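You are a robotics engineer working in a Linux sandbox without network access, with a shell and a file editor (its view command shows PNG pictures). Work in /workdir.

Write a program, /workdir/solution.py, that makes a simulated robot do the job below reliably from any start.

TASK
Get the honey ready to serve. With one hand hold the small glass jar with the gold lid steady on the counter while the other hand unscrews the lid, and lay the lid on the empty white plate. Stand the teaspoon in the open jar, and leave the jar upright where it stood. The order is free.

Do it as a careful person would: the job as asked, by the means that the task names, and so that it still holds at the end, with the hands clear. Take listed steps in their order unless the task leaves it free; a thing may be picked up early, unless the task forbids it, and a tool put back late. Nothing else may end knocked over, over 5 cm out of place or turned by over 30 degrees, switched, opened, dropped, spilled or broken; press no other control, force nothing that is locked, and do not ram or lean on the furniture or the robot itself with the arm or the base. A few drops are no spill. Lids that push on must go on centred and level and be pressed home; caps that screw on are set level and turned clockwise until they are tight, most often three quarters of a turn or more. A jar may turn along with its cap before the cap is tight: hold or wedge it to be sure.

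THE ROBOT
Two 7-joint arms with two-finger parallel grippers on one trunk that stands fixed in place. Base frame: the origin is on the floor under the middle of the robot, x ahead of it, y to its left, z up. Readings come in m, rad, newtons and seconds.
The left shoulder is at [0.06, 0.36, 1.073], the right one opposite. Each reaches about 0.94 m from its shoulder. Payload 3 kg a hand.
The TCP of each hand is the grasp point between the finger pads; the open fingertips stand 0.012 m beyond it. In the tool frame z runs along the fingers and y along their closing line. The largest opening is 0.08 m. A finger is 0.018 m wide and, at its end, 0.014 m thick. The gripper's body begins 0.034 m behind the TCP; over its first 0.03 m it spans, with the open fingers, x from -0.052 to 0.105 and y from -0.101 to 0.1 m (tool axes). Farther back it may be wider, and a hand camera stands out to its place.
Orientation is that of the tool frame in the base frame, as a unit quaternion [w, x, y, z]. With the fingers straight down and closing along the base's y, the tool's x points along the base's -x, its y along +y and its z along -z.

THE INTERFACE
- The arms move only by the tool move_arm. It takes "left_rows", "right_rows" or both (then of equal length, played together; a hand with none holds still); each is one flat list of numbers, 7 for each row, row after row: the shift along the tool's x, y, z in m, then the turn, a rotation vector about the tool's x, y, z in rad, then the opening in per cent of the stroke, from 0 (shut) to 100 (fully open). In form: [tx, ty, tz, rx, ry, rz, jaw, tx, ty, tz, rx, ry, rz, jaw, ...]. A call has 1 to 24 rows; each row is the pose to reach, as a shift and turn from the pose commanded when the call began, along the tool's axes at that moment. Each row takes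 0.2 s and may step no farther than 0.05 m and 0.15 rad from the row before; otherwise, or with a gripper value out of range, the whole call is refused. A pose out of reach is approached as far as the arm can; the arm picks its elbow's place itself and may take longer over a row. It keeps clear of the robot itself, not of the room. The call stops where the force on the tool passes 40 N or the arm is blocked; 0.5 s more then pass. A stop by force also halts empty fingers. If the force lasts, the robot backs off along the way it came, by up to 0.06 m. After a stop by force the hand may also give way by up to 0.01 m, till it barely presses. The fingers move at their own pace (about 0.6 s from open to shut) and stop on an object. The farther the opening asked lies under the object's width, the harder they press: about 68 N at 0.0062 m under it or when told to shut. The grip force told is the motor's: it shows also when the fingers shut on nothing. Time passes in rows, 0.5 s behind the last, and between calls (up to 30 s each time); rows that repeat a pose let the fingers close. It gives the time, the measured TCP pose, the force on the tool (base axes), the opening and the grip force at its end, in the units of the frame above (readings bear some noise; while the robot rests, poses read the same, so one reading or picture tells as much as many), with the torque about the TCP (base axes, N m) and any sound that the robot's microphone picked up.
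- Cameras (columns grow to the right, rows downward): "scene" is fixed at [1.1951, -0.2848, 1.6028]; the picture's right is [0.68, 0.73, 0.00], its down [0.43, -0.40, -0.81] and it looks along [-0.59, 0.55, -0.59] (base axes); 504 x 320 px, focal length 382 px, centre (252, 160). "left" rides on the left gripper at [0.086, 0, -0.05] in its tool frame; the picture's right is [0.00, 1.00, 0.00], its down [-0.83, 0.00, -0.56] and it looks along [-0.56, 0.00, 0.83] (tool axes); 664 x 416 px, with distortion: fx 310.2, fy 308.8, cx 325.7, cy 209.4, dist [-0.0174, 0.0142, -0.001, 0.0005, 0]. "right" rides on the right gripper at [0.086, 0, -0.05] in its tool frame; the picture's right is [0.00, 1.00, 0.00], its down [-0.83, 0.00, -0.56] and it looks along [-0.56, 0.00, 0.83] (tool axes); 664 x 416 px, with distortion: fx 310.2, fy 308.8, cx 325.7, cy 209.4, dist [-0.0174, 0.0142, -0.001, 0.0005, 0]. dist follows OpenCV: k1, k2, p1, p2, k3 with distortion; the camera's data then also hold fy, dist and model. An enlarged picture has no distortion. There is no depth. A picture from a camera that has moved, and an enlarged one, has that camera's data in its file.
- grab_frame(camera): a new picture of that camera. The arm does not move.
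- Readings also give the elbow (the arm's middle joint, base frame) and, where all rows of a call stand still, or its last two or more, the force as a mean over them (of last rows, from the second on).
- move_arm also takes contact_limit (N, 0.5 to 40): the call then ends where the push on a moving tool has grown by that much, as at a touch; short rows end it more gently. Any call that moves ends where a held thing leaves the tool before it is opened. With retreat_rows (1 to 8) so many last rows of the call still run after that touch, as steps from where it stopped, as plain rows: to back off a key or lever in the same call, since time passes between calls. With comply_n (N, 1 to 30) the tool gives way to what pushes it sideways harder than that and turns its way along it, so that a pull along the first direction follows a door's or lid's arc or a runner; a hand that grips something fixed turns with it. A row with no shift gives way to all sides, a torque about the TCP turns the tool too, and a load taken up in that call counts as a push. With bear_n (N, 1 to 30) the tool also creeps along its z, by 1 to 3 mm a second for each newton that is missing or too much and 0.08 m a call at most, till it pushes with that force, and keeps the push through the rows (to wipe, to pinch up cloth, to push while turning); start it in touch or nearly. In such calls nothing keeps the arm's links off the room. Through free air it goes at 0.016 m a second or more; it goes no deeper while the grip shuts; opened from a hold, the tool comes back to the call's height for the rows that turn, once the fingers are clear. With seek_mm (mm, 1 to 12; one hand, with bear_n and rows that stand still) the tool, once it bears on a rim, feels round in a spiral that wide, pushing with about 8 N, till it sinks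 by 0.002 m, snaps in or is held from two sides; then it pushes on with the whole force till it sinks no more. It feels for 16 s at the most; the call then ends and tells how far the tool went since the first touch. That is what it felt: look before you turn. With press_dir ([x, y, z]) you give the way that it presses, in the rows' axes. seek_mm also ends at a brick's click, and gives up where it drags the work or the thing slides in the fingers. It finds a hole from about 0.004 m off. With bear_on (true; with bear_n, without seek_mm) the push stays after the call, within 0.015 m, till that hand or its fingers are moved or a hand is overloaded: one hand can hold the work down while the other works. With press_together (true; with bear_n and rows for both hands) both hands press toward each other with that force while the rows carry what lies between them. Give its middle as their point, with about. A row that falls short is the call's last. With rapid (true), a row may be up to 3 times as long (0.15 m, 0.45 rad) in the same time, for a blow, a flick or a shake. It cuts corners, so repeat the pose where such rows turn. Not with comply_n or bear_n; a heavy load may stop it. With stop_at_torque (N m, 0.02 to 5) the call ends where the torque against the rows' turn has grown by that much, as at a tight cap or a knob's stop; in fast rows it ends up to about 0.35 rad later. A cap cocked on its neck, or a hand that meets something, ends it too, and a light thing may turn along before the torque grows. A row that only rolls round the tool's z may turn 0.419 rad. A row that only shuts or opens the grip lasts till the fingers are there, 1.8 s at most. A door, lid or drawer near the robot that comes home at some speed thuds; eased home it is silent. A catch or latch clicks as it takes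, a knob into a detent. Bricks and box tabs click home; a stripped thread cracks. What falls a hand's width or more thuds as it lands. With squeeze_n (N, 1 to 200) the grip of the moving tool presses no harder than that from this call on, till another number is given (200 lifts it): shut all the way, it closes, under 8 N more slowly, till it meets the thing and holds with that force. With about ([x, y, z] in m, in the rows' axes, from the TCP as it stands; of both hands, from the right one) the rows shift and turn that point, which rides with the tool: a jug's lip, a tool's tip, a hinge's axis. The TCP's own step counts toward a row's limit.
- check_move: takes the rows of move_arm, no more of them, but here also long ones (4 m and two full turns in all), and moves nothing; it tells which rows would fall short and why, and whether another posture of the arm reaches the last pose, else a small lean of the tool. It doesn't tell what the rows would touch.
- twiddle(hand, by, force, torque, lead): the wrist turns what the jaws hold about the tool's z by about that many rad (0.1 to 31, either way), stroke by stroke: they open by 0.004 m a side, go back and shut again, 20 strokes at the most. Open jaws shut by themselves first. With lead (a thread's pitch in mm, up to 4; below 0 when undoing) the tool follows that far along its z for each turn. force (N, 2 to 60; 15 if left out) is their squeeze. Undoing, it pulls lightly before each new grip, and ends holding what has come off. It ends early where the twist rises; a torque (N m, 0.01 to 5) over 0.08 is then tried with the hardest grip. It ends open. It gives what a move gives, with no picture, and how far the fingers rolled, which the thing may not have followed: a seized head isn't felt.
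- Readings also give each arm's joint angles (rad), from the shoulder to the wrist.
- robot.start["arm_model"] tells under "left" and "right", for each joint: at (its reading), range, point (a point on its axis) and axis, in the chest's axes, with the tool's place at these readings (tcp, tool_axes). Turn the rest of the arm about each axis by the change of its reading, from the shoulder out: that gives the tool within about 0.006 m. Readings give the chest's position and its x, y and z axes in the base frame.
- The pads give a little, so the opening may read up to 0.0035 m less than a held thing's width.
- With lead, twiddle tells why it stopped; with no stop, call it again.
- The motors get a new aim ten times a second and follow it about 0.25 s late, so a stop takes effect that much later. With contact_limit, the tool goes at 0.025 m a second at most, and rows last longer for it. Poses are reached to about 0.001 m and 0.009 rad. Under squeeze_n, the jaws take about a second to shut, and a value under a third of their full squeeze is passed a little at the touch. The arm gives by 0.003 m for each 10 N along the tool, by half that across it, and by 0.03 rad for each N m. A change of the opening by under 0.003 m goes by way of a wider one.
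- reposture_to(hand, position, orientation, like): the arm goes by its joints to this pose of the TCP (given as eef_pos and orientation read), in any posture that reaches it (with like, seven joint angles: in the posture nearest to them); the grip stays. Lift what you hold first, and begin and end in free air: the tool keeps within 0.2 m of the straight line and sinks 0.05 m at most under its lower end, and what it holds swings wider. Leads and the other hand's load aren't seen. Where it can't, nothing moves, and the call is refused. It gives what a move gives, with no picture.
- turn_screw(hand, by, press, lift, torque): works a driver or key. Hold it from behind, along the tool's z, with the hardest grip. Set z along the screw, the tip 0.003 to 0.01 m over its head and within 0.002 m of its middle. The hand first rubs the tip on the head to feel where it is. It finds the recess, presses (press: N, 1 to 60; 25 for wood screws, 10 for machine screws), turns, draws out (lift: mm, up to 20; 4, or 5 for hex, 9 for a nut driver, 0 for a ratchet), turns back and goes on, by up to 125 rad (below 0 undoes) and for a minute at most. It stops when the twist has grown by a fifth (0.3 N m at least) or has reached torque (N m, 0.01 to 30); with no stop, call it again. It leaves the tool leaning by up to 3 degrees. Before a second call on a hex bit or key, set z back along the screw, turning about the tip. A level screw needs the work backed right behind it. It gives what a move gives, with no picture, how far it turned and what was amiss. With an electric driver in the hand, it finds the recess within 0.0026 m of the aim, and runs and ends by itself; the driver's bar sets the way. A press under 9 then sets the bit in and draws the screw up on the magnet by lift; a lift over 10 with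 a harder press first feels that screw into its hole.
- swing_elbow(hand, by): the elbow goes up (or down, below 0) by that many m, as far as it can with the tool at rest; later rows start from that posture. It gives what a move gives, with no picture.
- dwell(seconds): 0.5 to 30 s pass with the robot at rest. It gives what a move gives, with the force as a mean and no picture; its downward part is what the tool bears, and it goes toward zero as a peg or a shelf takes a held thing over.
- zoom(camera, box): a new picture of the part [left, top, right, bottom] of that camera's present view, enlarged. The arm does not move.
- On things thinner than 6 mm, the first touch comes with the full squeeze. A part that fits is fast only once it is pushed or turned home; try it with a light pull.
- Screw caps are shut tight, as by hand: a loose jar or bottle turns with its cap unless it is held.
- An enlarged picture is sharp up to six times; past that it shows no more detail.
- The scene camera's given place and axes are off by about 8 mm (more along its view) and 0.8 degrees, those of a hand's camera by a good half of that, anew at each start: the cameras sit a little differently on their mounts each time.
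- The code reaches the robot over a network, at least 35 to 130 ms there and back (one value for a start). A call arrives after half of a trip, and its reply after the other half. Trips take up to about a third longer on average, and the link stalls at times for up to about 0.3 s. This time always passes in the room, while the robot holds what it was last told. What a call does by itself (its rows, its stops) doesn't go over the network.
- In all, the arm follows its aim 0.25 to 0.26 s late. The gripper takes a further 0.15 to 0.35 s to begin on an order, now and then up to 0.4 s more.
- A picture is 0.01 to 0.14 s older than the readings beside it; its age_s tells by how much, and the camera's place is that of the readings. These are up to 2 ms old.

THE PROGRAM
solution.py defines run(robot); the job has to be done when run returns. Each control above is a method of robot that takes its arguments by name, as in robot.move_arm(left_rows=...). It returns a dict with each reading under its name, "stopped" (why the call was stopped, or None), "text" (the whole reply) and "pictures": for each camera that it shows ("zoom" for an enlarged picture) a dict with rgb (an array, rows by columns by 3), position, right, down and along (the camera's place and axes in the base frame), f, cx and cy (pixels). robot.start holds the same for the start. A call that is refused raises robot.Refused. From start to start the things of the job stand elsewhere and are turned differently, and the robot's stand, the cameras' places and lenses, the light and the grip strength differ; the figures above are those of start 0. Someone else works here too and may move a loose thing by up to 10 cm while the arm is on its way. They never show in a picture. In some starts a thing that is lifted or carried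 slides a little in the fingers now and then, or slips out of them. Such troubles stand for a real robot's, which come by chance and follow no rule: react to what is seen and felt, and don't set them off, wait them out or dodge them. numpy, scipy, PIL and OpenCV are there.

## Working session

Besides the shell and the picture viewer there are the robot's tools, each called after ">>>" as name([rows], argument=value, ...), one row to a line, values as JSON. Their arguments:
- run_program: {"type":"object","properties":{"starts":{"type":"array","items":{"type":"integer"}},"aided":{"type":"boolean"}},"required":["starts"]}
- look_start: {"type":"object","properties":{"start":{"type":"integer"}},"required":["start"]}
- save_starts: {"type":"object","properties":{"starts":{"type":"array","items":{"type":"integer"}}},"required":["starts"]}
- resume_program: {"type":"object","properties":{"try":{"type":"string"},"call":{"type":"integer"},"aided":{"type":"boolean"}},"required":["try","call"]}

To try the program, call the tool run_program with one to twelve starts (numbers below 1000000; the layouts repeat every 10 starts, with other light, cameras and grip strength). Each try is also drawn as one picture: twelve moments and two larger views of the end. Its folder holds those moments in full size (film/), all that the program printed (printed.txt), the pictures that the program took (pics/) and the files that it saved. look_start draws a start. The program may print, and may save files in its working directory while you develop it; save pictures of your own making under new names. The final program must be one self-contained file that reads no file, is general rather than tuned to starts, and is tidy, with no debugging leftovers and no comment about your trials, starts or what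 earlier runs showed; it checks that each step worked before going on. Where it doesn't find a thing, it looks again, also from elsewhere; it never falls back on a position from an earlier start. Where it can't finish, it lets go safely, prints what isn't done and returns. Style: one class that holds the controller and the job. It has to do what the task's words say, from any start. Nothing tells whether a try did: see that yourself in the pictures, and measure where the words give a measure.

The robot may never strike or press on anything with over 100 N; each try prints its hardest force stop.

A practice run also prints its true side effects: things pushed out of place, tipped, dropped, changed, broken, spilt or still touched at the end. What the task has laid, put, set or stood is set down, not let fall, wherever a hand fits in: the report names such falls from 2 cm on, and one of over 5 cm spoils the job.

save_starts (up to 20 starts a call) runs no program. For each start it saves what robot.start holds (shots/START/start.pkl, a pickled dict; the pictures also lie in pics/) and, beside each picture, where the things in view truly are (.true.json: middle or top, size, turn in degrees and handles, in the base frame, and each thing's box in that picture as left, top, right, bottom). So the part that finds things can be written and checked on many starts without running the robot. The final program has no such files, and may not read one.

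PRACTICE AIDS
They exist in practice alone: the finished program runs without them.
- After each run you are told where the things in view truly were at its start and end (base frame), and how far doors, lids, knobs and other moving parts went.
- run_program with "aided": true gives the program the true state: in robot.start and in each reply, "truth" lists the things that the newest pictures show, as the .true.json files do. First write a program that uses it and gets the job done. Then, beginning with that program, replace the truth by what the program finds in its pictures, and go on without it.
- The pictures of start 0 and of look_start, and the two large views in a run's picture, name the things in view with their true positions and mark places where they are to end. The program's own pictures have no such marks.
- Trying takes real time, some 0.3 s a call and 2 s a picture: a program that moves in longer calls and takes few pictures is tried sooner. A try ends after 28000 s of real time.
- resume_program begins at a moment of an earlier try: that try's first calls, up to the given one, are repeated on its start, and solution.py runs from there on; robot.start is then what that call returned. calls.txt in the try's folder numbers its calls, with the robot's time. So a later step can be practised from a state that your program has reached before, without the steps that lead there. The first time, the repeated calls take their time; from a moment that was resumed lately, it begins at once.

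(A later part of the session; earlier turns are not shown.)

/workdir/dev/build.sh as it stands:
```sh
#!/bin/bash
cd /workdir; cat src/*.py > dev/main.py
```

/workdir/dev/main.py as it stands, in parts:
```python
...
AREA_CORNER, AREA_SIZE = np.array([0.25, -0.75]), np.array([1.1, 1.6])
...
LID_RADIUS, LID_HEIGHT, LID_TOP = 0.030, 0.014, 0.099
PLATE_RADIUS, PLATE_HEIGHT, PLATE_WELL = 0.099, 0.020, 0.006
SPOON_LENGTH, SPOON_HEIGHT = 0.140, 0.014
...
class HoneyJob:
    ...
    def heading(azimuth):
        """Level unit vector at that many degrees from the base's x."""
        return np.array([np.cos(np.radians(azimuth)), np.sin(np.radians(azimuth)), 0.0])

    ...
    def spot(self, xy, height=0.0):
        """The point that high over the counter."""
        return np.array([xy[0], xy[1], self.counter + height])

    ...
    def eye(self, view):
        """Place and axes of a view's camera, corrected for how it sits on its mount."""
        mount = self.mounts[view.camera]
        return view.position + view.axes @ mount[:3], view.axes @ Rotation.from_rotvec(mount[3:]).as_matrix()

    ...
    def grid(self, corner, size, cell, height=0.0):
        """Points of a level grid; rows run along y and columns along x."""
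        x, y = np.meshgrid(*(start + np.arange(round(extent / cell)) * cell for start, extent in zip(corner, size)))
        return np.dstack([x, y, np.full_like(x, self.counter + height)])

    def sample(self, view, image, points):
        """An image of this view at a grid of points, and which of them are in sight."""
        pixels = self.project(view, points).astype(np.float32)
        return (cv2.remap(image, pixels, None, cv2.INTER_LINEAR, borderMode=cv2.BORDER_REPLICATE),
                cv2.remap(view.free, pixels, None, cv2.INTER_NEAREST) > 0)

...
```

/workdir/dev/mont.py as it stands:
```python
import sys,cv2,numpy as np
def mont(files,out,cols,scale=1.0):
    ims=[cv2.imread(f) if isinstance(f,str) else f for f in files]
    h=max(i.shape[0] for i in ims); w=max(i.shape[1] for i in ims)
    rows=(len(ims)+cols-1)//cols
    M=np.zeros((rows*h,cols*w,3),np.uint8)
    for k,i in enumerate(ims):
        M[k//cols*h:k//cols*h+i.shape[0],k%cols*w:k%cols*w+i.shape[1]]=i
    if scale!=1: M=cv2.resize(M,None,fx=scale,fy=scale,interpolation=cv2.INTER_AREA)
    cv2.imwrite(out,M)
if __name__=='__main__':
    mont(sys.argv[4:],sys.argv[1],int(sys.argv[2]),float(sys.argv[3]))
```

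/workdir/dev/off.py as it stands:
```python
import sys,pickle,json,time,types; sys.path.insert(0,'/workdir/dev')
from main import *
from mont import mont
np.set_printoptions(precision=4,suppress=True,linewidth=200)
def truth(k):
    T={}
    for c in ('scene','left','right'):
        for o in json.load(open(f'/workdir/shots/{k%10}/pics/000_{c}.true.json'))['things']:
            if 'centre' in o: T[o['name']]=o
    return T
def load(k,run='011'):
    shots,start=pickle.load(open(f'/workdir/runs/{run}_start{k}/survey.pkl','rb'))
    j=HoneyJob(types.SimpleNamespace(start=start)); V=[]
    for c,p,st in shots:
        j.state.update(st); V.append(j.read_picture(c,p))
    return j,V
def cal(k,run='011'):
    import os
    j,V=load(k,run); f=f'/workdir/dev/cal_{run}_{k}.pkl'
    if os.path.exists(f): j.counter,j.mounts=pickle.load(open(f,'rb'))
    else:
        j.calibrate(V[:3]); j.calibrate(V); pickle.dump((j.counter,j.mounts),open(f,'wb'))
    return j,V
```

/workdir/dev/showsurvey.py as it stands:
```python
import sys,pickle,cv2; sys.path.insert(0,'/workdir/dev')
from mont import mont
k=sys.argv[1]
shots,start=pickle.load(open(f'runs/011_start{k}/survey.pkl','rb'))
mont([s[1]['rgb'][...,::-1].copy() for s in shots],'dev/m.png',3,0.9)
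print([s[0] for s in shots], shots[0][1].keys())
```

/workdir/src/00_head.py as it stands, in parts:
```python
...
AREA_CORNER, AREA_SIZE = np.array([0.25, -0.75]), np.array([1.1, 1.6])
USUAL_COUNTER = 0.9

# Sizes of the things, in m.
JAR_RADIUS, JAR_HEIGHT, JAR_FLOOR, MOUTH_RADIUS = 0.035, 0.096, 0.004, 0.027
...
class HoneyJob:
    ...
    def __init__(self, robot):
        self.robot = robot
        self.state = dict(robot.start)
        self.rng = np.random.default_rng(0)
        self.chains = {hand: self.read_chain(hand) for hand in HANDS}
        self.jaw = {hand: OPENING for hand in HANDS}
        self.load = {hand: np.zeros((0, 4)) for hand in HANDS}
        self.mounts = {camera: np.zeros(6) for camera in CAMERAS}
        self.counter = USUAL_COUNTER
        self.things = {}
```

View /workdir/dev/m.png

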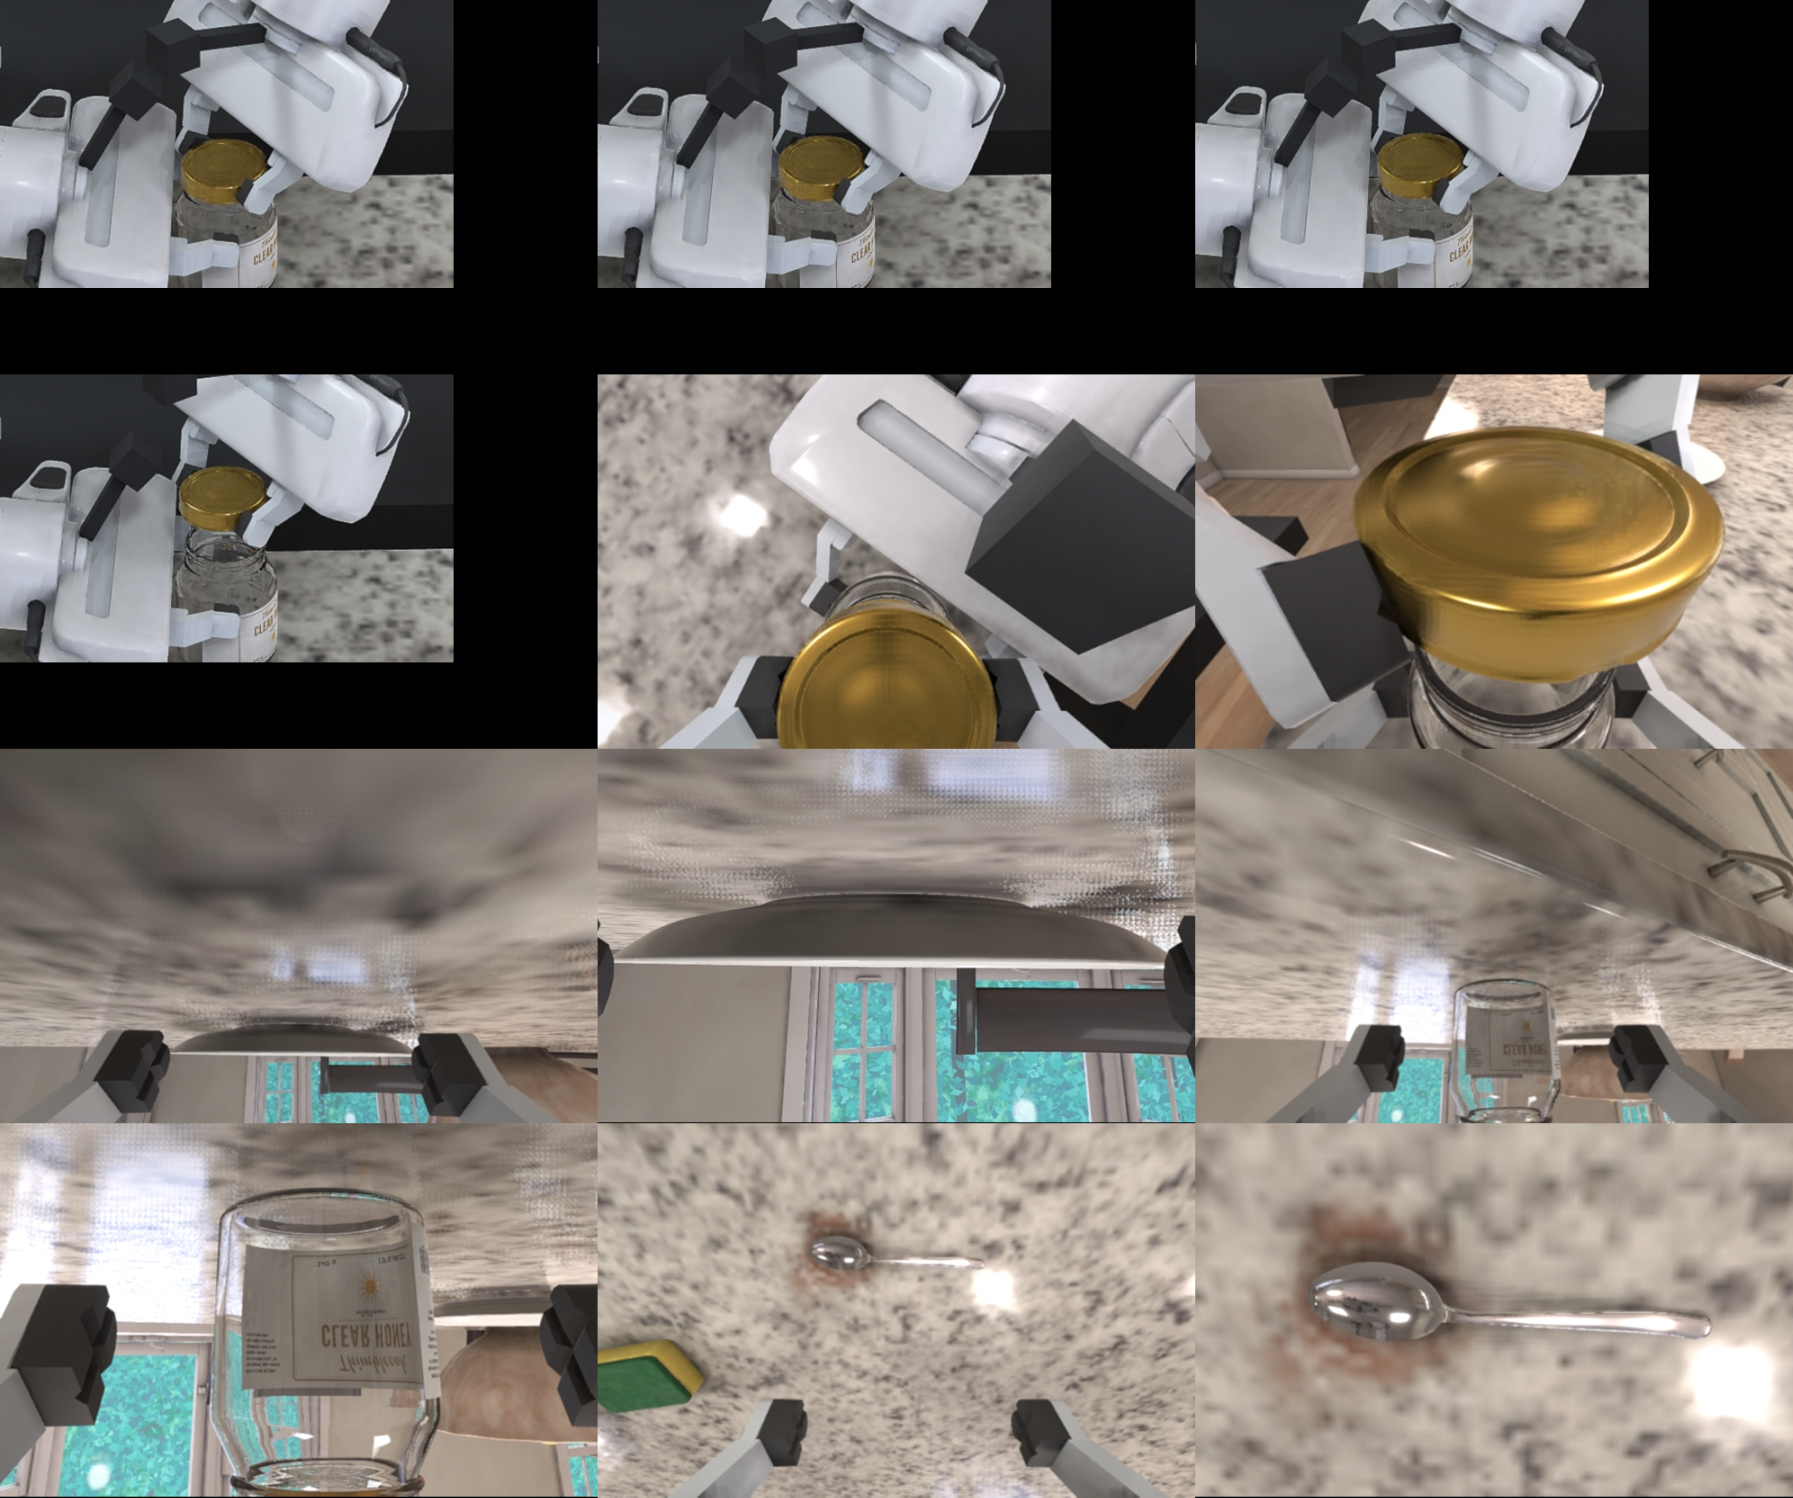

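```bash
cd /workdir && cat > src/35_find.py <<'E'

    # ------------------------------------------------------ finding things

    @staticmethod
    def offsets(cell, reach):
        """The x and y of a square stencil's cells from its middle."""
        steps = np.arange(-round(reach / cell), round(reach / cell) + 1) * cell
        return np.meshgrid(steps, steps)

    @staticmethod
    def blur(image, sigma):
        return cv2.GaussianBlur(image, (0, 0), sigma)

    @staticmethod
    def mean_under(image, seen, stencil, share=0.6):
        """Mean of what is seen under the stencil at each cell; NaN where less than that share is seen."""
        stencil, seen = (stencil / stencil.sum()).astype(np.float32), seen.astype(np.float32)
        cover = cv2.filter2D(seen, -1, stencil, borderType=cv2.BORDER_CONSTANT)
        total = cv2.filter2D(image * seen, -1, stencil, borderType=cv2.BORDER_CONSTANT)
        return total / np.where(cover > share, cover, np.nan)

    @staticmethod
    def peak(scores, points):
        """The highest score and its x and y."""
        scores = np.nan_to_num(scores, nan=-1.0)
        best = np.unravel_index(np.argmax(scores), scores.shape)
        return float(scores[best]), points[best][:2]

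    @staticmethod
    def brightness(view):
        return np.log(cv2.cvtColor(view.rgb, cv2.COLOR_RGB2GRAY).astype(np.float32) + 10)

    @staticmethod
    def yellowness(view):
        red, green, blue = cv2.split(view.rgb.astype(np.float32))
        return np.clip((np.minimum(red, 2 * green - red) - blue) / (np.maximum(red, green) + 20), 0, 0.3) / 0.3

    def window(self, near, reach, cell, height=0.0):
        """A grid round a place, or over the whole area."""
        if near is None:
            return self.grid(AREA_CORNER, AREA_SIZE, cell, height)
        return self.grid(near[:2] - reach, (2 * reach, 2 * reach), cell, height)

    def blend(self, views, points, measure):
        """Mean of measure(view) over the views, the sharper ones counting more, and where any sees well."""
        total, weights, well_seen = 0.0, 1e-9, False
        for view in views:
            values, seen = measure(view)
            coarseness = self.coarseness(view, points)
            weight = seen * (0.001 / coarseness) ** 3
            total, weights = total + values * weight, weights + weight
            well_seen = well_seen | (seen & (coarseness < 0.003))
        return (total / weights).astype(np.float32), well_seen

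    def find_lid(self, views, top, near=None):
        """Middle of the gold lid whose top is that high over the counter, or None."""
        cell = 0.002
        points = self.window(near, 0.2, cell, top - LID_HEIGHT / 2)
        gold, seen = self.blend(views, points, lambda view: self.sample(view, self.yellowness(view), points))
        radius = np.hypot(*self.offsets(cell, 0.06))
        score, middle = self.peak(self.mean_under(gold, seen, radius < LID_RADIUS, 0.45) - 1.5
                                  * self.mean_under(gold, seen, abs(radius - 0.053) < 0.007, 0.3), points)
        if score < 0.35:
            return None
        cell = 0.0004
        points = self.window(middle, 0.08, cell, top)
        x, y = self.offsets(cell, 0.066)

        def fit(view):
            away = self.eye(view)[0] - self.spot(middle, top)
            outline = np.minimum.reduce([
                np.hypot(x - away[0] * part, y - away[1] * part) - LID_RADIUS * (1 - part)
                for part in np.linspace(0, LID_HEIGHT / (away[2] + LID_HEIGHT), 8)])
            gold, seen = self.sample(view, self.yellowness(view), points)
            edge = (self.mean_under(gold, seen, abs(outline + 0.002) < 0.002, 0.5)
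                    - self.mean_under(gold, seen, abs(outline - 0.002) < 0.002, 0.5))
            return self.peak(edge, points)

        fits = map(fit, sorted(views, key=lambda view: self.coarseness(view, self.spot(middle, top))))
        return next((exact for score, exact in fits if score > 0.3 and np.linalg.norm(exact - middle) < 0.015), None)

    def find_plate(self, views, near=None):
        """Middle of the plain bright disc of the plate's size, or None."""
        cell = 0.002
        points = self.window(near, 0.26, cell, PLATE_HEIGHT)

        def measure(view):
            bright, seen = self.sample(view, self.blur(self.brightness(view), 0.6), points)
            fine = self.blur(bright, 1.0) - self.blur(bright, 2.5)
            return np.array([self.blur(bright, 1.0) - self.blur(bright, 8), np.minimum(abs(fine) / 0.02, 1)]), seen

        (step, specks), seen = self.blend(views, points, measure)
        radius = np.hypot(*self.offsets(cell, 0.14))
        rim = (self.mean_under(step, seen, abs(radius - PLATE_RADIUS + 0.004) < 0.003, 0.4)
               - self.mean_under(step, seen, abs(radius - PLATE_RADIUS - 0.004) < 0.003, 0.4))
        plain = (self.mean_under(specks, seen, abs(radius - 0.125) < 0.015, 0.3)
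                 - self.mean_under(specks, seen, radius < 0.08, 0.3))
        score, middle = self.peak(np.where(plain > 0.25, rim, 0), points)
        self.debug = (score, self.peak(plain, points)[0], rim, plain, points)
        return middle if score > 0.2 else None

    def spoon_marks(self, view, points):
        """Darkness, glints and the lie of edges on a grid, each against its surroundings."""
        rows, columns = points.shape[:2]
        fine = cv2.resize(points, (2 * columns, 2 * rows), interpolation=cv2.INTER_LINEAR)
        bright, seen = self.sample(view, self.brightness(view), fine)
        dull = cv2.morphologyEx(bright, cv2.MORPH_OPEN, cv2.getStructuringElement(cv2.MORPH_ELLIPSE, (9, 9)))
        dy, dx = np.gradient(self.blur(bright, 0.9))
        energy = self.blur(dx * dx + dy * dy, 2) + 0.015 ** 2
        marks = np.dstack([-dull, np.minimum(bright - dull, 0.5), (dx * dx - dy * dy) / energy, 2 * dx * dy / energy])
        marks = cv2.resize(marks, (columns, rows), interpolation=cv2.INTER_AREA)
        seen = cv2.erode(seen[::2, ::2].astype(np.float32), np.ones((3, 3)))
        marks -= self.blur(marks * seen[..., None], 15) / (self.blur(seen, 15)[..., None] + 1e-6)
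        marks[..., 0] = np.clip(marks[..., 0], -0.15, 0.5)
        return np.moveaxis(marks, 2, 0), seen > 0

    def find_spoon(self, views, near=None):
        """Middle of the lying spoon and the azimuth from its handle to its bowl, or None."""
        cell = 0.002
        points = self.window(near, 0.2, cell, SPOON_HEIGHT / 2)
        (dark, glints, straight, slanted), seen = self.blend(views, points, lambda view: self.spoon_marks(view, points))
        x, y = self.offsets(cell, 0.09)

        def fit(azimuth):
            cos, sin, _ = self.heading(azimuth)
            along, across = x * cos + y * sin, abs(y * cos - x * sin)
            oval = np.hypot((along - 0.0485) / 0.0215, across / 0.0145)
            shaft = (along > -SPOON_LENGTH / 2) & (along < 0.024)
            lengthwise = np.float32(sin * sin - cos * cos) * straight - np.float32(2 * sin * cos) * slanted
            bowl, handle = (self.mean_under(marks, seen, inside, 0.8) - self.mean_under(marks, seen, beside, 0.5)
                            for marks, inside, beside in (
                                (4 * dark + 12 * glints, oval < 1, abs(oval - 1.6) < 0.3),
                                (3 * dark + 8 * glints + 3 * lengthwise, shaft * np.clip(3 - across / cell, 0, 1),
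                                 shaft & (abs(across - 0.0125) < 0.0035))))
            return (*self.peak(np.minimum(bowl, handle) + 0.3 * np.maximum(bowl, handle), points), azimuth)

        rough = max(map(fit, range(0, 360, 6)), key=lambda result: result[0])[2]
        score, middle, azimuth = max(map(fit, rough + np.arange(-4, 5)), key=lambda result: result[0])
        self.debug = score
        return (middle, azimuth) if score > 1.6 else None
E
dev/build.sh; cd dev; cat > t7.py <<'E'
from off import *
for k in range(10):
    j,V=cal(k); V=V[:11]; T=truth(k); t=time.time()
    c=np.array(T['honey jar']['centre'][:2]); L=j.find_lid(V,LID_TOP); t1=time.time()
    s=[j.find_lid([v],LID_TOP,c+0.03) for v in V]
    print(k,'lid',None if L is None else ((L-c)*1000).round(1),'%.1fs'%(t1-t),[None if x is None else round(float(np.linalg.norm(x-c))*1000,1) for x in s])
    c=np.array(T['side plate']['centre'][:2]); t=time.time(); L=j.find_plate(V); t1=time.time(); d=j.debug
    far=np.linalg.norm(d[4][...,:2]-c,axis=2)>0.1
    s=[(j.find_plate([v],c+0.03),j.debug[0]) for v in V]
    print('  plate',None if L is None else ((L-c)*1000).round(1),'%.2f %.2f rival %.2f %.2f'%(d[0],d[1],np.nanmax(d[2][far]),np.nanmax(d[3][far])),'%.1fs'%(t1-t),[None if x is None else (round(float(np.linalg.norm(x-c))*1000,1),round(sc,2)) for x,sc in s])
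    o=T['teaspoon']; c=np.array(o['centre'][:2]); t=time.time(); L=j.find_spoon(V); t1=time.time(); d=j.debug
    s=[(j.find_spoon([v],c+0.03),j.debug) for v in V]
    print('  spoon',None if L is None else (((L[0]-c)*1000).round(1),(L[1]-o['yaw']+180)%360-180),'%.2f %.1fs'%(d,t1-t),['(%.1f)'%sc if x is None else '%.0f/%d:%.1f'%(np.linalg.norm(x[0]-c)*1000,(x[1]-o['yaw']+180)%360-180,sc) for x,sc in s])
E
python3 t7.py
```

```text
0 lid None 2.1s [None, None, None, None, None, None, None, None, None, None, None]
  plate [ 1. -1.] 0.38 0.70 rival 0.11 0.31 1.6s [(0.0, 0.33), (0.0, 0.31), (2.0, 0.45), (0.0, 0.4), (0.0, 0.52), (0.0, 0.38), None, None, None, None, None]
  spoon (array([1., 0.]), np.float64(0.0)) 2.35 17.3s ['194/65:2.1', '0/-1:2.6', '0/3:2.9', '160/-124:2.1', '(1.5)', '4/0:2.3', '0/-3:2.5', '2/5:1.7', '(1.0)', '(1.0)', '0/1:2.8']
1 lid [0.2 1.4] 1.3s [None, None, None, 1.3, 1.6, 0.4, None, None, None, None, None]
  plate [0. 2.] 0.38 0.53 rival 0.10 0.45 1.2s [(2.0, 0.38), None, None, None, None, None, None, None, None, None, None]
  spoon (array([-2.,  0.]), np.float64(0.0)) 2.60 17.1s ['(1.3)', '2/2:2.9', '(0.9)', '(1.2)', '(1.0)', '(1.0)', '2/4:2.9', '0/-3:2.9', '3/0:2.5', '(1.0)', '2/0:2.8']
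2 lid [-0.8 -0.2] 1.4s [None, None, None, None, 1.6, 0.9, None, None, None, None, None]
  plate [0. 0.] 0.39 0.72 rival 0.10 0.27 1.5s [None, None, None, (2.0, 0.4), None, None, None, None, None, None, None]
  spoon (array([-3.,  3.]), np.float64(2.0)) 2.67 24.1s ['0/2:2.6', '4/4:2.5', '3/2:2.4', '4/-2:2.3', '(1.0)', '(1.2)', '4/1:3.2', '6/1:1.9', '(1.2)', '0/1:3.5', '3/3:2.7']
3 lid None 2.1s [None, None, None, None, None, None, None, None, None, None, None]
  plate [2. 0.] 0.41 0.67 rival 0.12 0.24 1.2s [(0.0, 0.36), None, (2.0, 0.37), (2.0, 0.37), (2.0, 0.34), (2.0, 0.38), None, None, None, None, None]
  spoon (array([-1.,  0.]), np.float64(-2.0)) 2.35 20.8s ['(1.3)', '6/3:2.1', '(0.9)', '(1.0)', '(-1.0)', '(1.3)', '(1.4)', '2/-3:2.3', '4/-2:2.3', '(1.4)', '3/-1:2.3']
4 lid [-0.2 -0.8] 1.1s [None, None, None, None, None, None, None, None, None, None, 0.8]
  plate [ 0. -2.] 0.39 0.72 rival 0.10 0.24 1.2s [(2.0, 0.38), (2.0, 0.46), (2.0, 0.32), (2.0, 0.36), (2.0, 0.41), (2.0, 0.33), None, None, None, None, None]
  spoon (array([-1., -0.]), np.float64(-1.0)) 2.44 20.8s ['2/-1:2.1', '3/-1:2.2', '4/-1:2.5', '(1.2)', '(0.8)', '2/-1:2.6', '(1.1)', '(1.3)', '(1.2)', '0/0:2.0', '(1.1)']
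5 lid [ 0.2 -0.2] 1.1s [None, None, None, None, 1.8, 3.2, 0.0, None, None, None, None]
  plate [0. 0.] 0.32 0.73 rival 0.10 0.26 1.3s [(0.0, 0.31), None, (2.0, 0.42), (0.0, 0.32), (0.0, 0.42), (0.0, 0.49), None, None, None, None, None]
  spoon (array([3., 0.]), np.float64(1.0)) 2.75 28.0s ['101/-112:1.7', '2/1:3.3', '23/3:1.8', '(1.5)', '(1.6)', '(1.2)', '2/3:3.5', '6/-4:2.1', '6/-2:2.3', '22/3:1.9', '2/1:2.9']
6 lid [-2.  -1.8] 1.2s [3.1, None, None, None, None, None, None, None, 0.8, None, 0.9]
  plate [-1.  1.] 0.41 0.71 rival 0.10 0.21 1.3s [(0.0, 0.34), None, (0.0, 0.38), (0.0, 0.42), (2.0, 0.37), (0.0, 0.53), (0.0, 0.41), None, None, None, (2.0, 0.33)]
  spoon (array([0., 1.]), np.float64(-1.0)) 2.87 22.8s ['0/-1:2.2', '151/-90:2.0', '0/1:3.4', '10/3:2.2', '(0.8)', '35/167:1.7', '0/-1:3.1', '0/-6:2.5', '(1.2)', '0/0:3.5', '3/-3:3.0']
7 lid [-0.2 -0.4] 1.2s [None, 0.4, None, None, None, None, 1.3, 2.4, None, None, 0.6]
  plate [0. 0.] 0.42 0.66 rival 0.11 0.25 1.3s [(0.0, 0.39), None, (0.0, 0.38), (0.0, 0.38), (0.0, 0.38), (0.0, 0.41), (0.0, 0.52), None, None, None, None]
  spoon (array([-1., -0.]), np.float64(0.0)) 2.37 20.4s ['0/-3:2.9', '3/3:2.2', '(-1.0)', '2/-5:1.8', '(0.8)', '0/-2:2.5', '4/-1:2.7', '19/13:1.7', '(1.1)', '4/1:2.7', '32/1:2.3']
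8 lid [1.2 0. ] 1.4s [0.6, None, None, 0.4, 1.1, 0.9, 1.6, None, None, None, None]
  plate [-1. -0.] 0.40 0.73 rival 0.11 0.47 1.3s [(0.0, 0.39), None, None, None, (0.0, 0.39), None, (0.0, 0.56), None, None, None, None]
  spoon (array([ 2., -1.]), np.float64(0.0)) 3.04 21.6s ['(1.0)', '3/-1:3.2', '0/1:4.7', '211/-19:1.9', '(-1.0)', '(1.1)', '11/1:2.8', '0/0:3.4', '0/0:3.0', '(0.9)', '3/1:3.0']
9 lid [-0.6  0.8] 1.8s [None, None, None, None, None, 0.9, None, None, None, None, None]
  plate [ 1. -0.] 0.34 0.73 rival 0.10 0.27 1.4s [(0.0, 0.33), (4.0, 0.34), (0.0, 0.44), (2.0, 0.31), (0.0, 0.38), (0.0, 0.31), None, None, None, None, None]
  spoon (array([ 1., -0.]), np.float64(0.0)) 2.15 20.1s ['3/-2:2.3', '(1.5)', '(-1.0)', '12/-1:2.0', '(1.2)', '4/-4:2.4', '3/2:1.8', '(1.5)', '(-1.0)', '(1.0)', '2/-1:2.3']
```

```bash
cd /workdir && python3 - <<'E'
s=open('src/35_find.py').read()
a=s.index("        red, green, blue = cv2.split"); b=s.index("    def window")
s=s[:a]+"""        red, green, blue = cv2.split(np.log(view.rgb.astype(np.float32) + 8))
        tint = green - blue - 0.5 * abs(red - green)
        return np.clip((tint - np.percentile(tint, 30)) / 0.5, 0, 1)

"""+s[b:]
s=s.replace("        if score < 0.35:","        self.debug = [score]\n        if score < 0.35:")
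s=s.replace("            return self.peak(edge, points)","            self.debug.append(self.peak(edge, points)[0])\n            return self.peak(edge, points)")
open('src/35_find.py','w').write(s)
E
dev/build.sh; cd dev; cat > t8.py <<'E'
from off import *
out=[]
for k in range(10):
    j,V=cal(k); V=V[:11]; T=truth(k); t=time.time()
    c=np.array(T['honey jar']['centre'][:2]); L=j.find_lid(V,LID_TOP); t1=time.time(); d=np.round(j.debug,2)
    s=[(j.find_lid([v],LID_TOP,c+0.03),j.debug) for v in V]
    print(k,'lid',None if L is None else ((L-c)*1000).round(1),d,['(%s)'%np.round(d,1) if x is None else '%.1f:%s'%(np.linalg.norm(x-c)*1000,np.round(d,1)) for x,d in s])
    if k in(0,3): out+=[cv2.cvtColor((j.yellowness(v)*255).astype(np.uint8),cv2.COLOR_GRAY2BGR) for v in (V[0],V[1],V[4],V[6],V[9],V[10])]
mont(out,'m.png',3,0.6)
E
python3 t8.py
```

```text
0 lid [ 0. -1.] [0.87 0.47] ['1.7:[0.9 0.4]', '1.8:[0.7 0.4]', '([0.])', '0.8:[0.8 0.4]', '0.9:[0.9 0.5]', '([0.3])', '0.8:[0.9 0.5]', '4.0:[0.8 0.4]', '([-1.])', '([0.])', '0.9:[0.9 0.5]']
1 lid [0.6 1.4] [ 0.9  -1.   -1.    0.56] ['1.6:[0.9 0.4]', '4.6:[0.9 0.4]', '0.9:[0.9 0.3]', '1.3:[0.9 0.5]', '1.4:[0.9 0.6]', '0.4:[0.9 0.5]', '([0.])', '([0.])', '([-1.])', '([0.1])', '([0.])']
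2 lid [-0.4 -0.2] [ 0.91 -1.    0.53] ['1.6:[0.9 0.3]', '2.8:[0.9 0.3]', '([0.4 0.3])', '2.4:[0.9 0.5]', '1.6:[0.9 0.6]', '0.6:[0.9 0.5]', '([0.])', '5.4:[0.7 0.3]', '([-1.])', '0.9:[0.9 0.5]', '([0.1])']
3 lid [0.4 1.4] [0.92 0.5 ] ['1.1:[0.9 0.4]', '1.8:[0.9 0.5]', '([-0.])', '2.6:[0.9 0.5]', '([0.1])', '([0.])', '1.3:[0.9 0.5]', '1.4:[0.9 0.4]', '([0.1])', '([0.1])', '0.9:[0.9 0.5]']
4 lid [ 0.6 -1.2] [0.92 0.48] ['1.7:[0.9 0.4]', '1.3:[0.9 0.5]', '([-0.])', '([0.3])', '([0.1])', '([0.])', '0.9:[0.9 0.5]', '([0.5 0.1])', '([0.])', '([0.])', '0.8:[0.9 0.5]']
5 lid [0.2 0.2] [0.91 0.5 ] ['1.6:[0.9 0.5]', '1.4:[0.9 0.5]', '3.4:[0.7 0.4]', '0.0:[0.9 0.4]', '2.0:[0.9 0.5]', '2.9:[0.9 0.5]', '0.0:[0.9 0.5]', '([0.8 0.3])', '([-1.])', '([0.])', '0.4:[1.  0.5]']
6 lid [-1.6 -2.2] [0.91 0.65] ['2.9:[1.  0.7]', '0.4:[0.9 0.5]', '0.0:[0.7 0.4]', '([0.5 0.1])', '([-1.])', '([-0.])', '1.1:[0.9 0.5]', '0.6:[0.9 0.5]', '0.8:[0.9 0.5]', '([0.])', '1.3:[0.9 0.5]']
7 lid [-0.2 -0.4] [0.92 0.54] ['0.9:[0.9 0.5]', '0.4:[0.9 0.5]', '([-1.])', '2.8:[0.9 0.4]', '([0.1])', '([0.2])', '1.2:[0.9 0.5]', '2.5:[0.9 0.5]', '([0.1])', '([0.1])', '0.4:[0.9 0.5]']
8 lid [1.6 0.4] [ 0.87  0.02 -1.   -1.    0.63] ['0.6:[0.9 0.4]', '2.2:[0.9 0.4]', '([-0.])', '0.0:[0.9 0.5]', '0.6:[0.8 0.5]', '1.3:[0.9 0.5]', '2.2:[0.9 0.6]', '([0.1])', '([-1.])', '([0.1])', '([0.])']
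9 lid [ 0.6 -0.4] [ 0.91 -1.    0.44] ['([0.])', '([0.])', '([-0.])', '([0.])', '([0.])', '0.9:[0.9 0.5]', '([-1.])', '([0.8 0.3])', '([-1.])', '0.6:[0.9 0.4]', '([0.])']
```

View /workdir/dev/m.png

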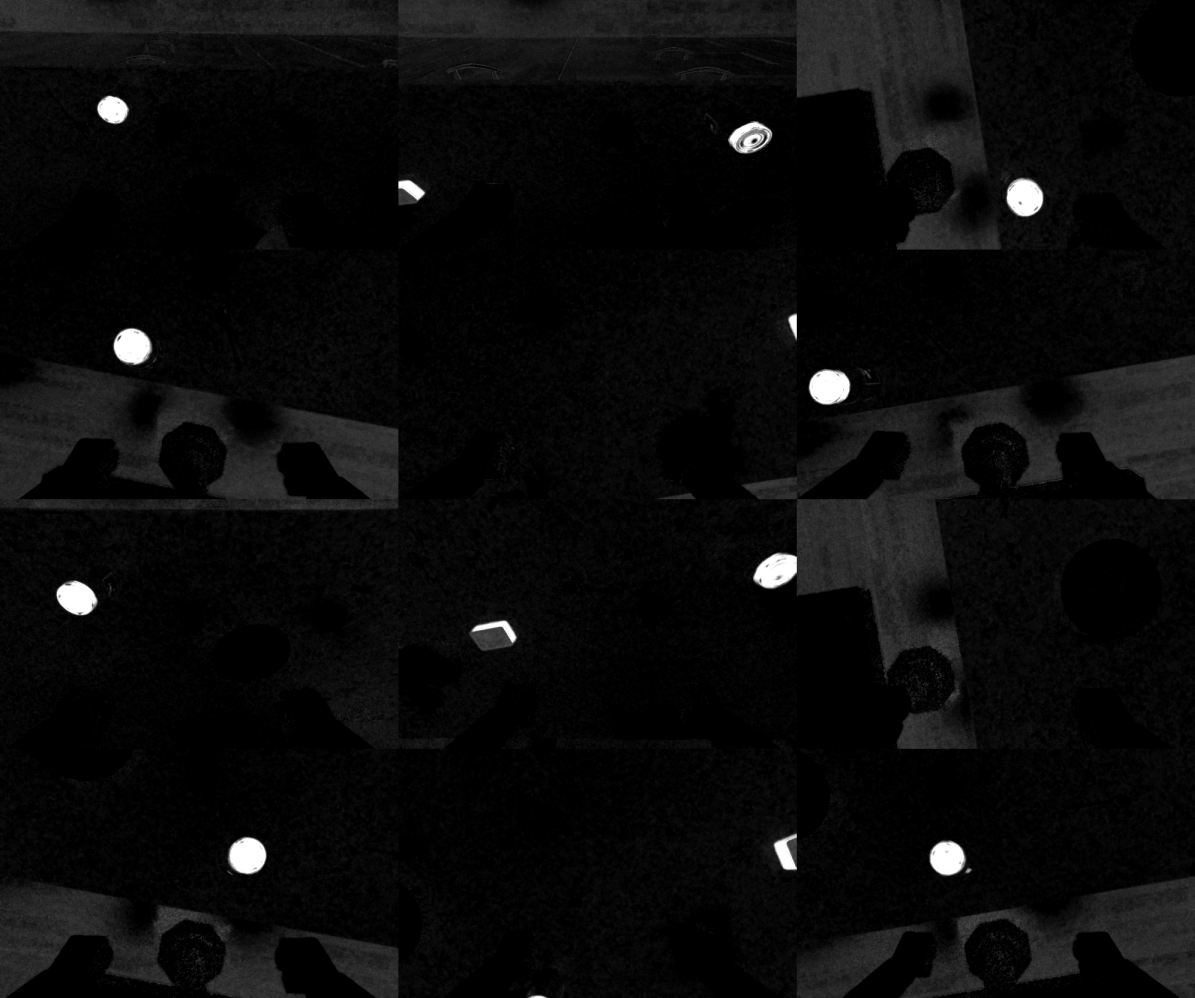

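```bash
cd /workdir && python3 - <<'E'
s=open('src/35_find.py').read()
s=s.replace("np.percentile(tint, 30)) / 0.5, 0, 1)","np.percentile(tint, 30)) / 0.7, 0, 1)")
s=s.replace("np.hypot(x - away[0] * part, y - away[1] * part) - LID_RADIUS * (1 - part)","np.hypot(x - away[0] * part, y - away[1] * part) - (LID_RADIUS + 0.0005) * (1 - part)")
s=s.replace('''    def find_lid(self''','''    def map_counter(self, views):
        """Note where the counter is bare: only there do views from different places show the same specks."""
        points = self.window(None, 0, 0.002)
        total, squares, weights, weight_squares = np.zeros((4, *points.shape[:2]), np.float32)
        for view in views:
            bright, seen = self.sample(view, self.brightness(view), points)
            specks = self.blur(bright, 1.5) - self.blur(bright, 4)
            weight = (seen * np.clip(2 - self.coarseness(view, points) / 0.003, 0, 1)).astype(np.float32)
            specks *= weight / np.sqrt(self.blur(specks ** 2, 5) + 0.015 ** 2)
            total, squares = total + specks, squares + specks ** 2
            weights, weight_squares = weights + weight, weight_squares + weight ** 2
        agreement = self.blur(total ** 2 - squares, 7) / (self.blur(weights ** 2 - weight_squares, 7) + 0.1)
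        bare = cv2.resize(agreement, self.bare.shape[::-1], interpolation=cv2.INTER_AREA) > 0.35
        self.bare = cv2.morphologyEx(bare.astype(np.uint8), cv2.MORPH_OPEN, np.ones((5, 5))) > 0
        self.front = np.percentile(self.window(None, 0, MAP_CELL)[self.bare, 0], 0.5)

    def find_lid(self''')
open('src/35_find.py','w').write(s)
s=open('src/00_head.py').read()
s=s.replace("USUAL_COUNTER = 0.9\n","USUAL_COUNTER = 0.9\nMAP_CELL, CLUTTER_HEIGHT = 0.01, 0.12\n")
s=s.replace("        self.things = {}\n","        self.bare = np.zeros(self.window(None, 0, MAP_CELL).shape[:2], bool)\n        self.things = {}\n")
open('src/00_head.py','w').write(s)
E
dev/build.sh; cd dev; cat > t9.py <<'E'
from off import *
out=[]
for k in range(10):
    j,V=cal(k); V=V[:11]; T=truth(k); t=time.time()
    j.map_counter(V); print(k,j.front,time.time()-t, ((j.find_lid(V,LID_TOP)-T['honey jar']['centre'][:2])*1000).round(1),np.round(j.debug,2))
    im=cv2.resize(cv2.cvtColor(j.bare.astype(np.uint8)*200,cv2.COLOR_GRAY2BGR),None,fx=3,fy=3,interpolation=cv2.INTER_NEAREST)
    for n,o in T.items():
        cv2.circle(im,tuple(((np.array(o['centre'][:2])-AREA_CORNER)*300).astype(int).tolist()),int(o['size'][0]*150),(0,0,255),1)
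    out.append(im[::-1].copy())
mont(out,'m.png',5,1)
E
python3 t9.py
```

```text
0 0.52 2.112074136734009 [-1.2 -1.4] [0.72 0.3 ]
1 0.42000000000000004 1.6201913356781006 [0.2 1.4] [ 0.75 -1.   -1.    0.34]
2 0.52 1.8080434799194336 [ 0.8 -0.2] [ 0.75 -1.    0.32]
3 0.47 1.9890632629394531 [0.4 2.6] [0.75 0.32]
4 0.47 1.6078612804412842 [ 1.4 -2.8] [0.75 0.3  0.31]
5 0.52 1.7904415130615234 [-0.6 -1. ] [0.76 0.32]
6 0.47 1.7262969017028809 [-2. -3.] [0.77 0.5 ]
7 0.45999999999999996 1.825671672821045 [-0.6 -1.6] [0.78 0.35]
8 0.32 1.683910846710205 [2.8 0.4] [ 0.74  0.01 -1.   -1.    0.47]Traceback (most recent call last):
  File "/workdir/dev/t9.py", line 5, in <module>
    j.map_counter(V); print(k,j.front,time.time()-t, ((j.find_lid(V,LID_TOP)-T['honey jar']['centre'][:2])*1000).round(1),np.round(j.debug,2))
                                                       ~~~~~~~~~~~~~~~~~~~~~^~~~~~~~~~~~~~~~~~~~~~~~~~~~~
TypeError: unsupported operand type(s) for -: 'NoneType' and 'list'
```

View /workdir/dev/m.png

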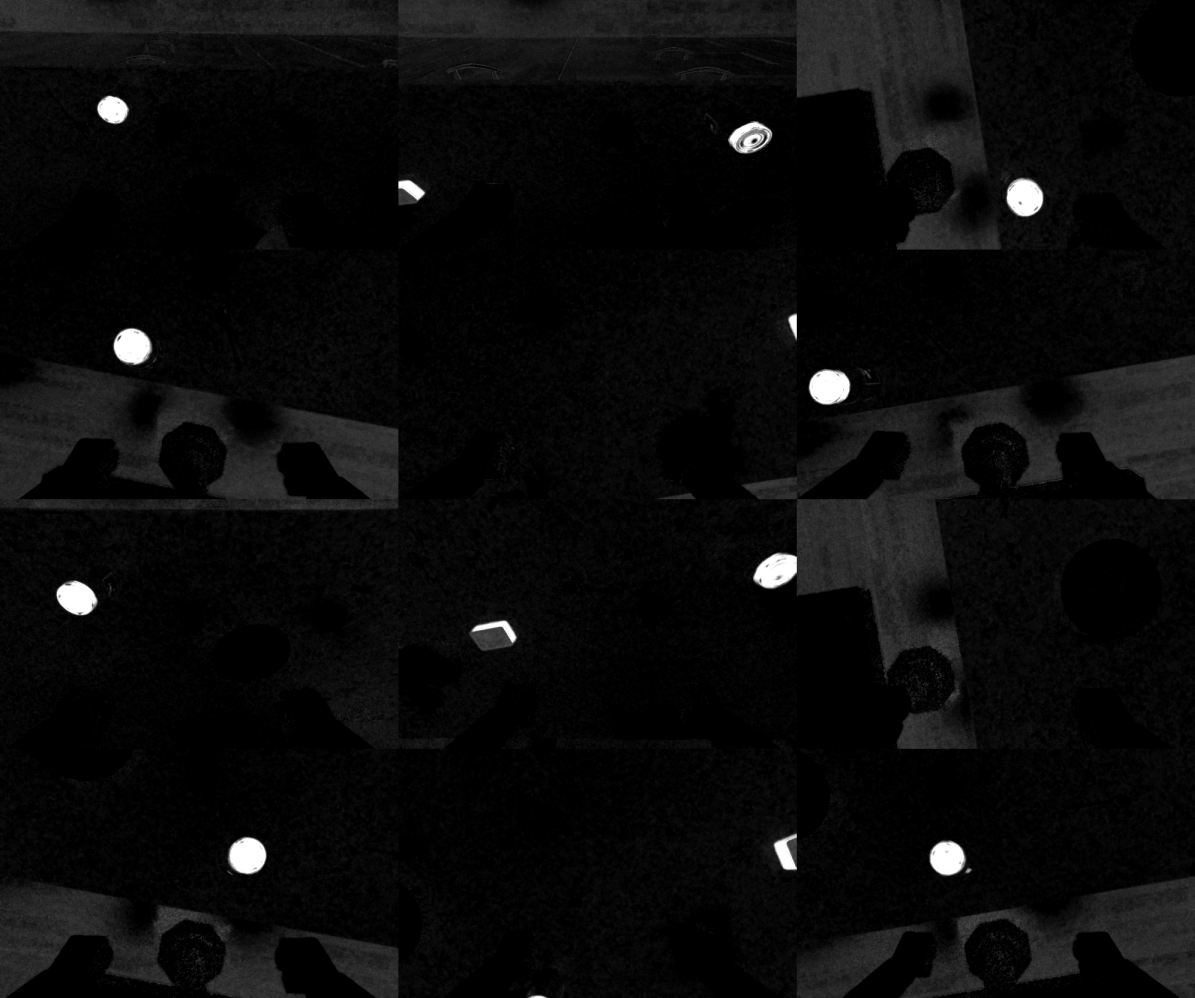

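```bash
cd /workdir/dev; cat > t10.py <<'E'
from off import *
for k in range(10):
    j,V=cal(k); V=V[:11]; T=truth(k); c=np.array(T['honey jar']['centre'][:2])
    v=min(V,key=lambda v:np.linalg.norm(j.eye(v)[0][:2]-c))
    r,a=np.meshgrid(np.arange(0.022,0.037,0.001),np.radians(np.arange(0,360,5)))
    G=j.spot(c,0.094)+np.dstack([r*np.cos(a),r*np.sin(a),0*r])
    red, green, blue = cv2.split(np.log(v.rgb.astype(np.float32) + 8))
    tint = green - blue - 0.5 * abs(red - green); tint-=np.percentile(tint,30)
    y,s=j.sample(v,tint,G); print(k,round(np.linalg.norm(j.eye(v)[0][:2]-c),2),y.mean(0).round(2))
print(r[0])
E
python3 t10.py
```

```text
0 0.11 [0.59 0.58 0.56 0.53 0.49 0.47 0.42 0.32 0.2  0.1  0.04 0.02 0.01 0.01 0.01]
1 0.11 [0.61 0.59 0.59 0.58 0.52 0.49 0.44 0.34 0.23 0.11 0.04 0.01 0.01 0.01 0.01]
2 0.02 [0.58 0.57 0.61 0.58 0.57 0.49 0.36 0.23 0.1  0.03 0.01 0.01 0.01 0.01 0.01]
3 0.08 [0.57 0.56 0.57 0.57 0.53 0.46 0.38 0.26 0.15 0.08 0.03 0.01 0.   0.01 0.01]
4 0.05 [0.56 0.55 0.57 0.57 0.57 0.48 0.36 0.23 0.1  0.03 0.01 0.01 0.01 0.01 0.01]
5 0.11 [0.59 0.58 0.58 0.55 0.51 0.46 0.4  0.34 0.23 0.12 0.05 0.02 0.   0.   0.  ]
6 0.08 [0.58 0.63 0.62 0.61 0.6  0.51 0.4  0.28 0.16 0.07 0.03 0.02 0.01 0.01 0.01]
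7 0.09 [0.61 0.58 0.62 0.63 0.56 0.53 0.46 0.33 0.2  0.09 0.03 0.01 0.01 0.01 0.01]
8 0.13 [0.6  0.6  0.61 0.56 0.54 0.51 0.42 0.31 0.21 0.11 0.04 0.01 0.   0.   0.  ]
9 0.12 [0.62 0.56 0.53 0.5  0.47 0.44 0.4  0.32 0.22 0.11 0.04 0.02 0.01 0.01 0.01]
[0.022 0.023 0.024 0.025 0.026 0.027 0.028 0.029 0.03  0.031 0.032 0.033 0.034 0.035 0.036]
```

```bash
cd /workdir && sed -i 's/30)) \/ 0.7, 0, 1)/30)) \/ 0.5, 0, 1)/; s/(LID_RADIUS + 0.0005)/(LID_RADIUS - 0.0008)/' src/35_find.py && dev/build.sh && cd dev && python3 t9.py
```

```text
0 0.52 1.7838027477264404 [ 0.4 -0.2] [0.87 0.59]
1 0.42000000000000004 1.600071907043457 [0.6 1.4] [ 0.9  -1.   -1.    0.68]
2 0.52 1.90781831741333 [-0.8 -0.2] [ 0.91 -1.    0.66]
3 0.47 1.7903766632080078 [0.8 0.6] [0.92 0.63]
4 0.47 1.5981216430664062 [ 0.2 -0.8] [0.92 0.62]
5 0.52 1.8224129676818848 [0.6 0.6] [0.91 0.62]
6 0.47 1.9668493270874023 [-1.2 -1. ] [0.91 0.69]
7 0.45999999999999996 1.9787719249725342 [0.2 0. ] [0.92 0.66]
8 0.32 1.9510672092437744 [0.8 0.4] [ 0.87  0.02 -1.   -1.    0.67]
9 0.52 1.911078691482544 [ 0.6 -0.4] [ 0.91 -1.    0.58]
```

View /workdir/dev/m.png

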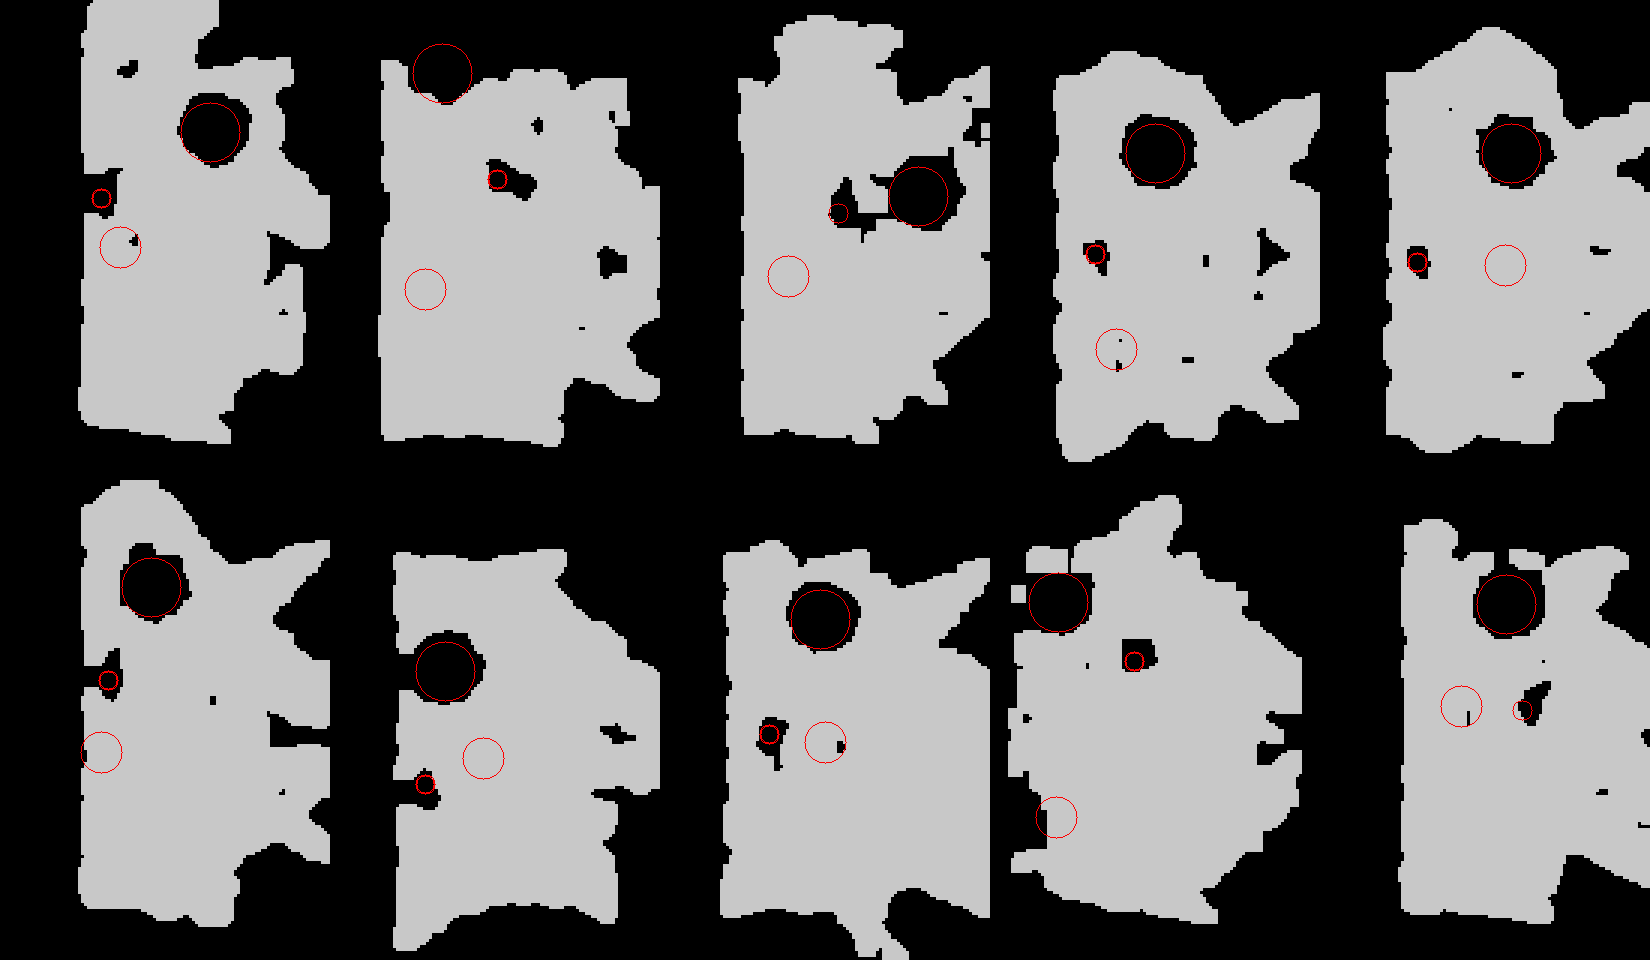

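```bash
cd /workdir && python3 dev/showsurvey.py 8
```

```text
['left', 'right', 'scene', 'left', 'left', 'left', 'left', 'right', 'right', 'right', 'right', 'scene'] dict_keys(['position', 'right', 'down', 'along', 'f', 'cx', 'cy', 'fy', 'dist', 'model', 'age_s', 'rgb'])
```

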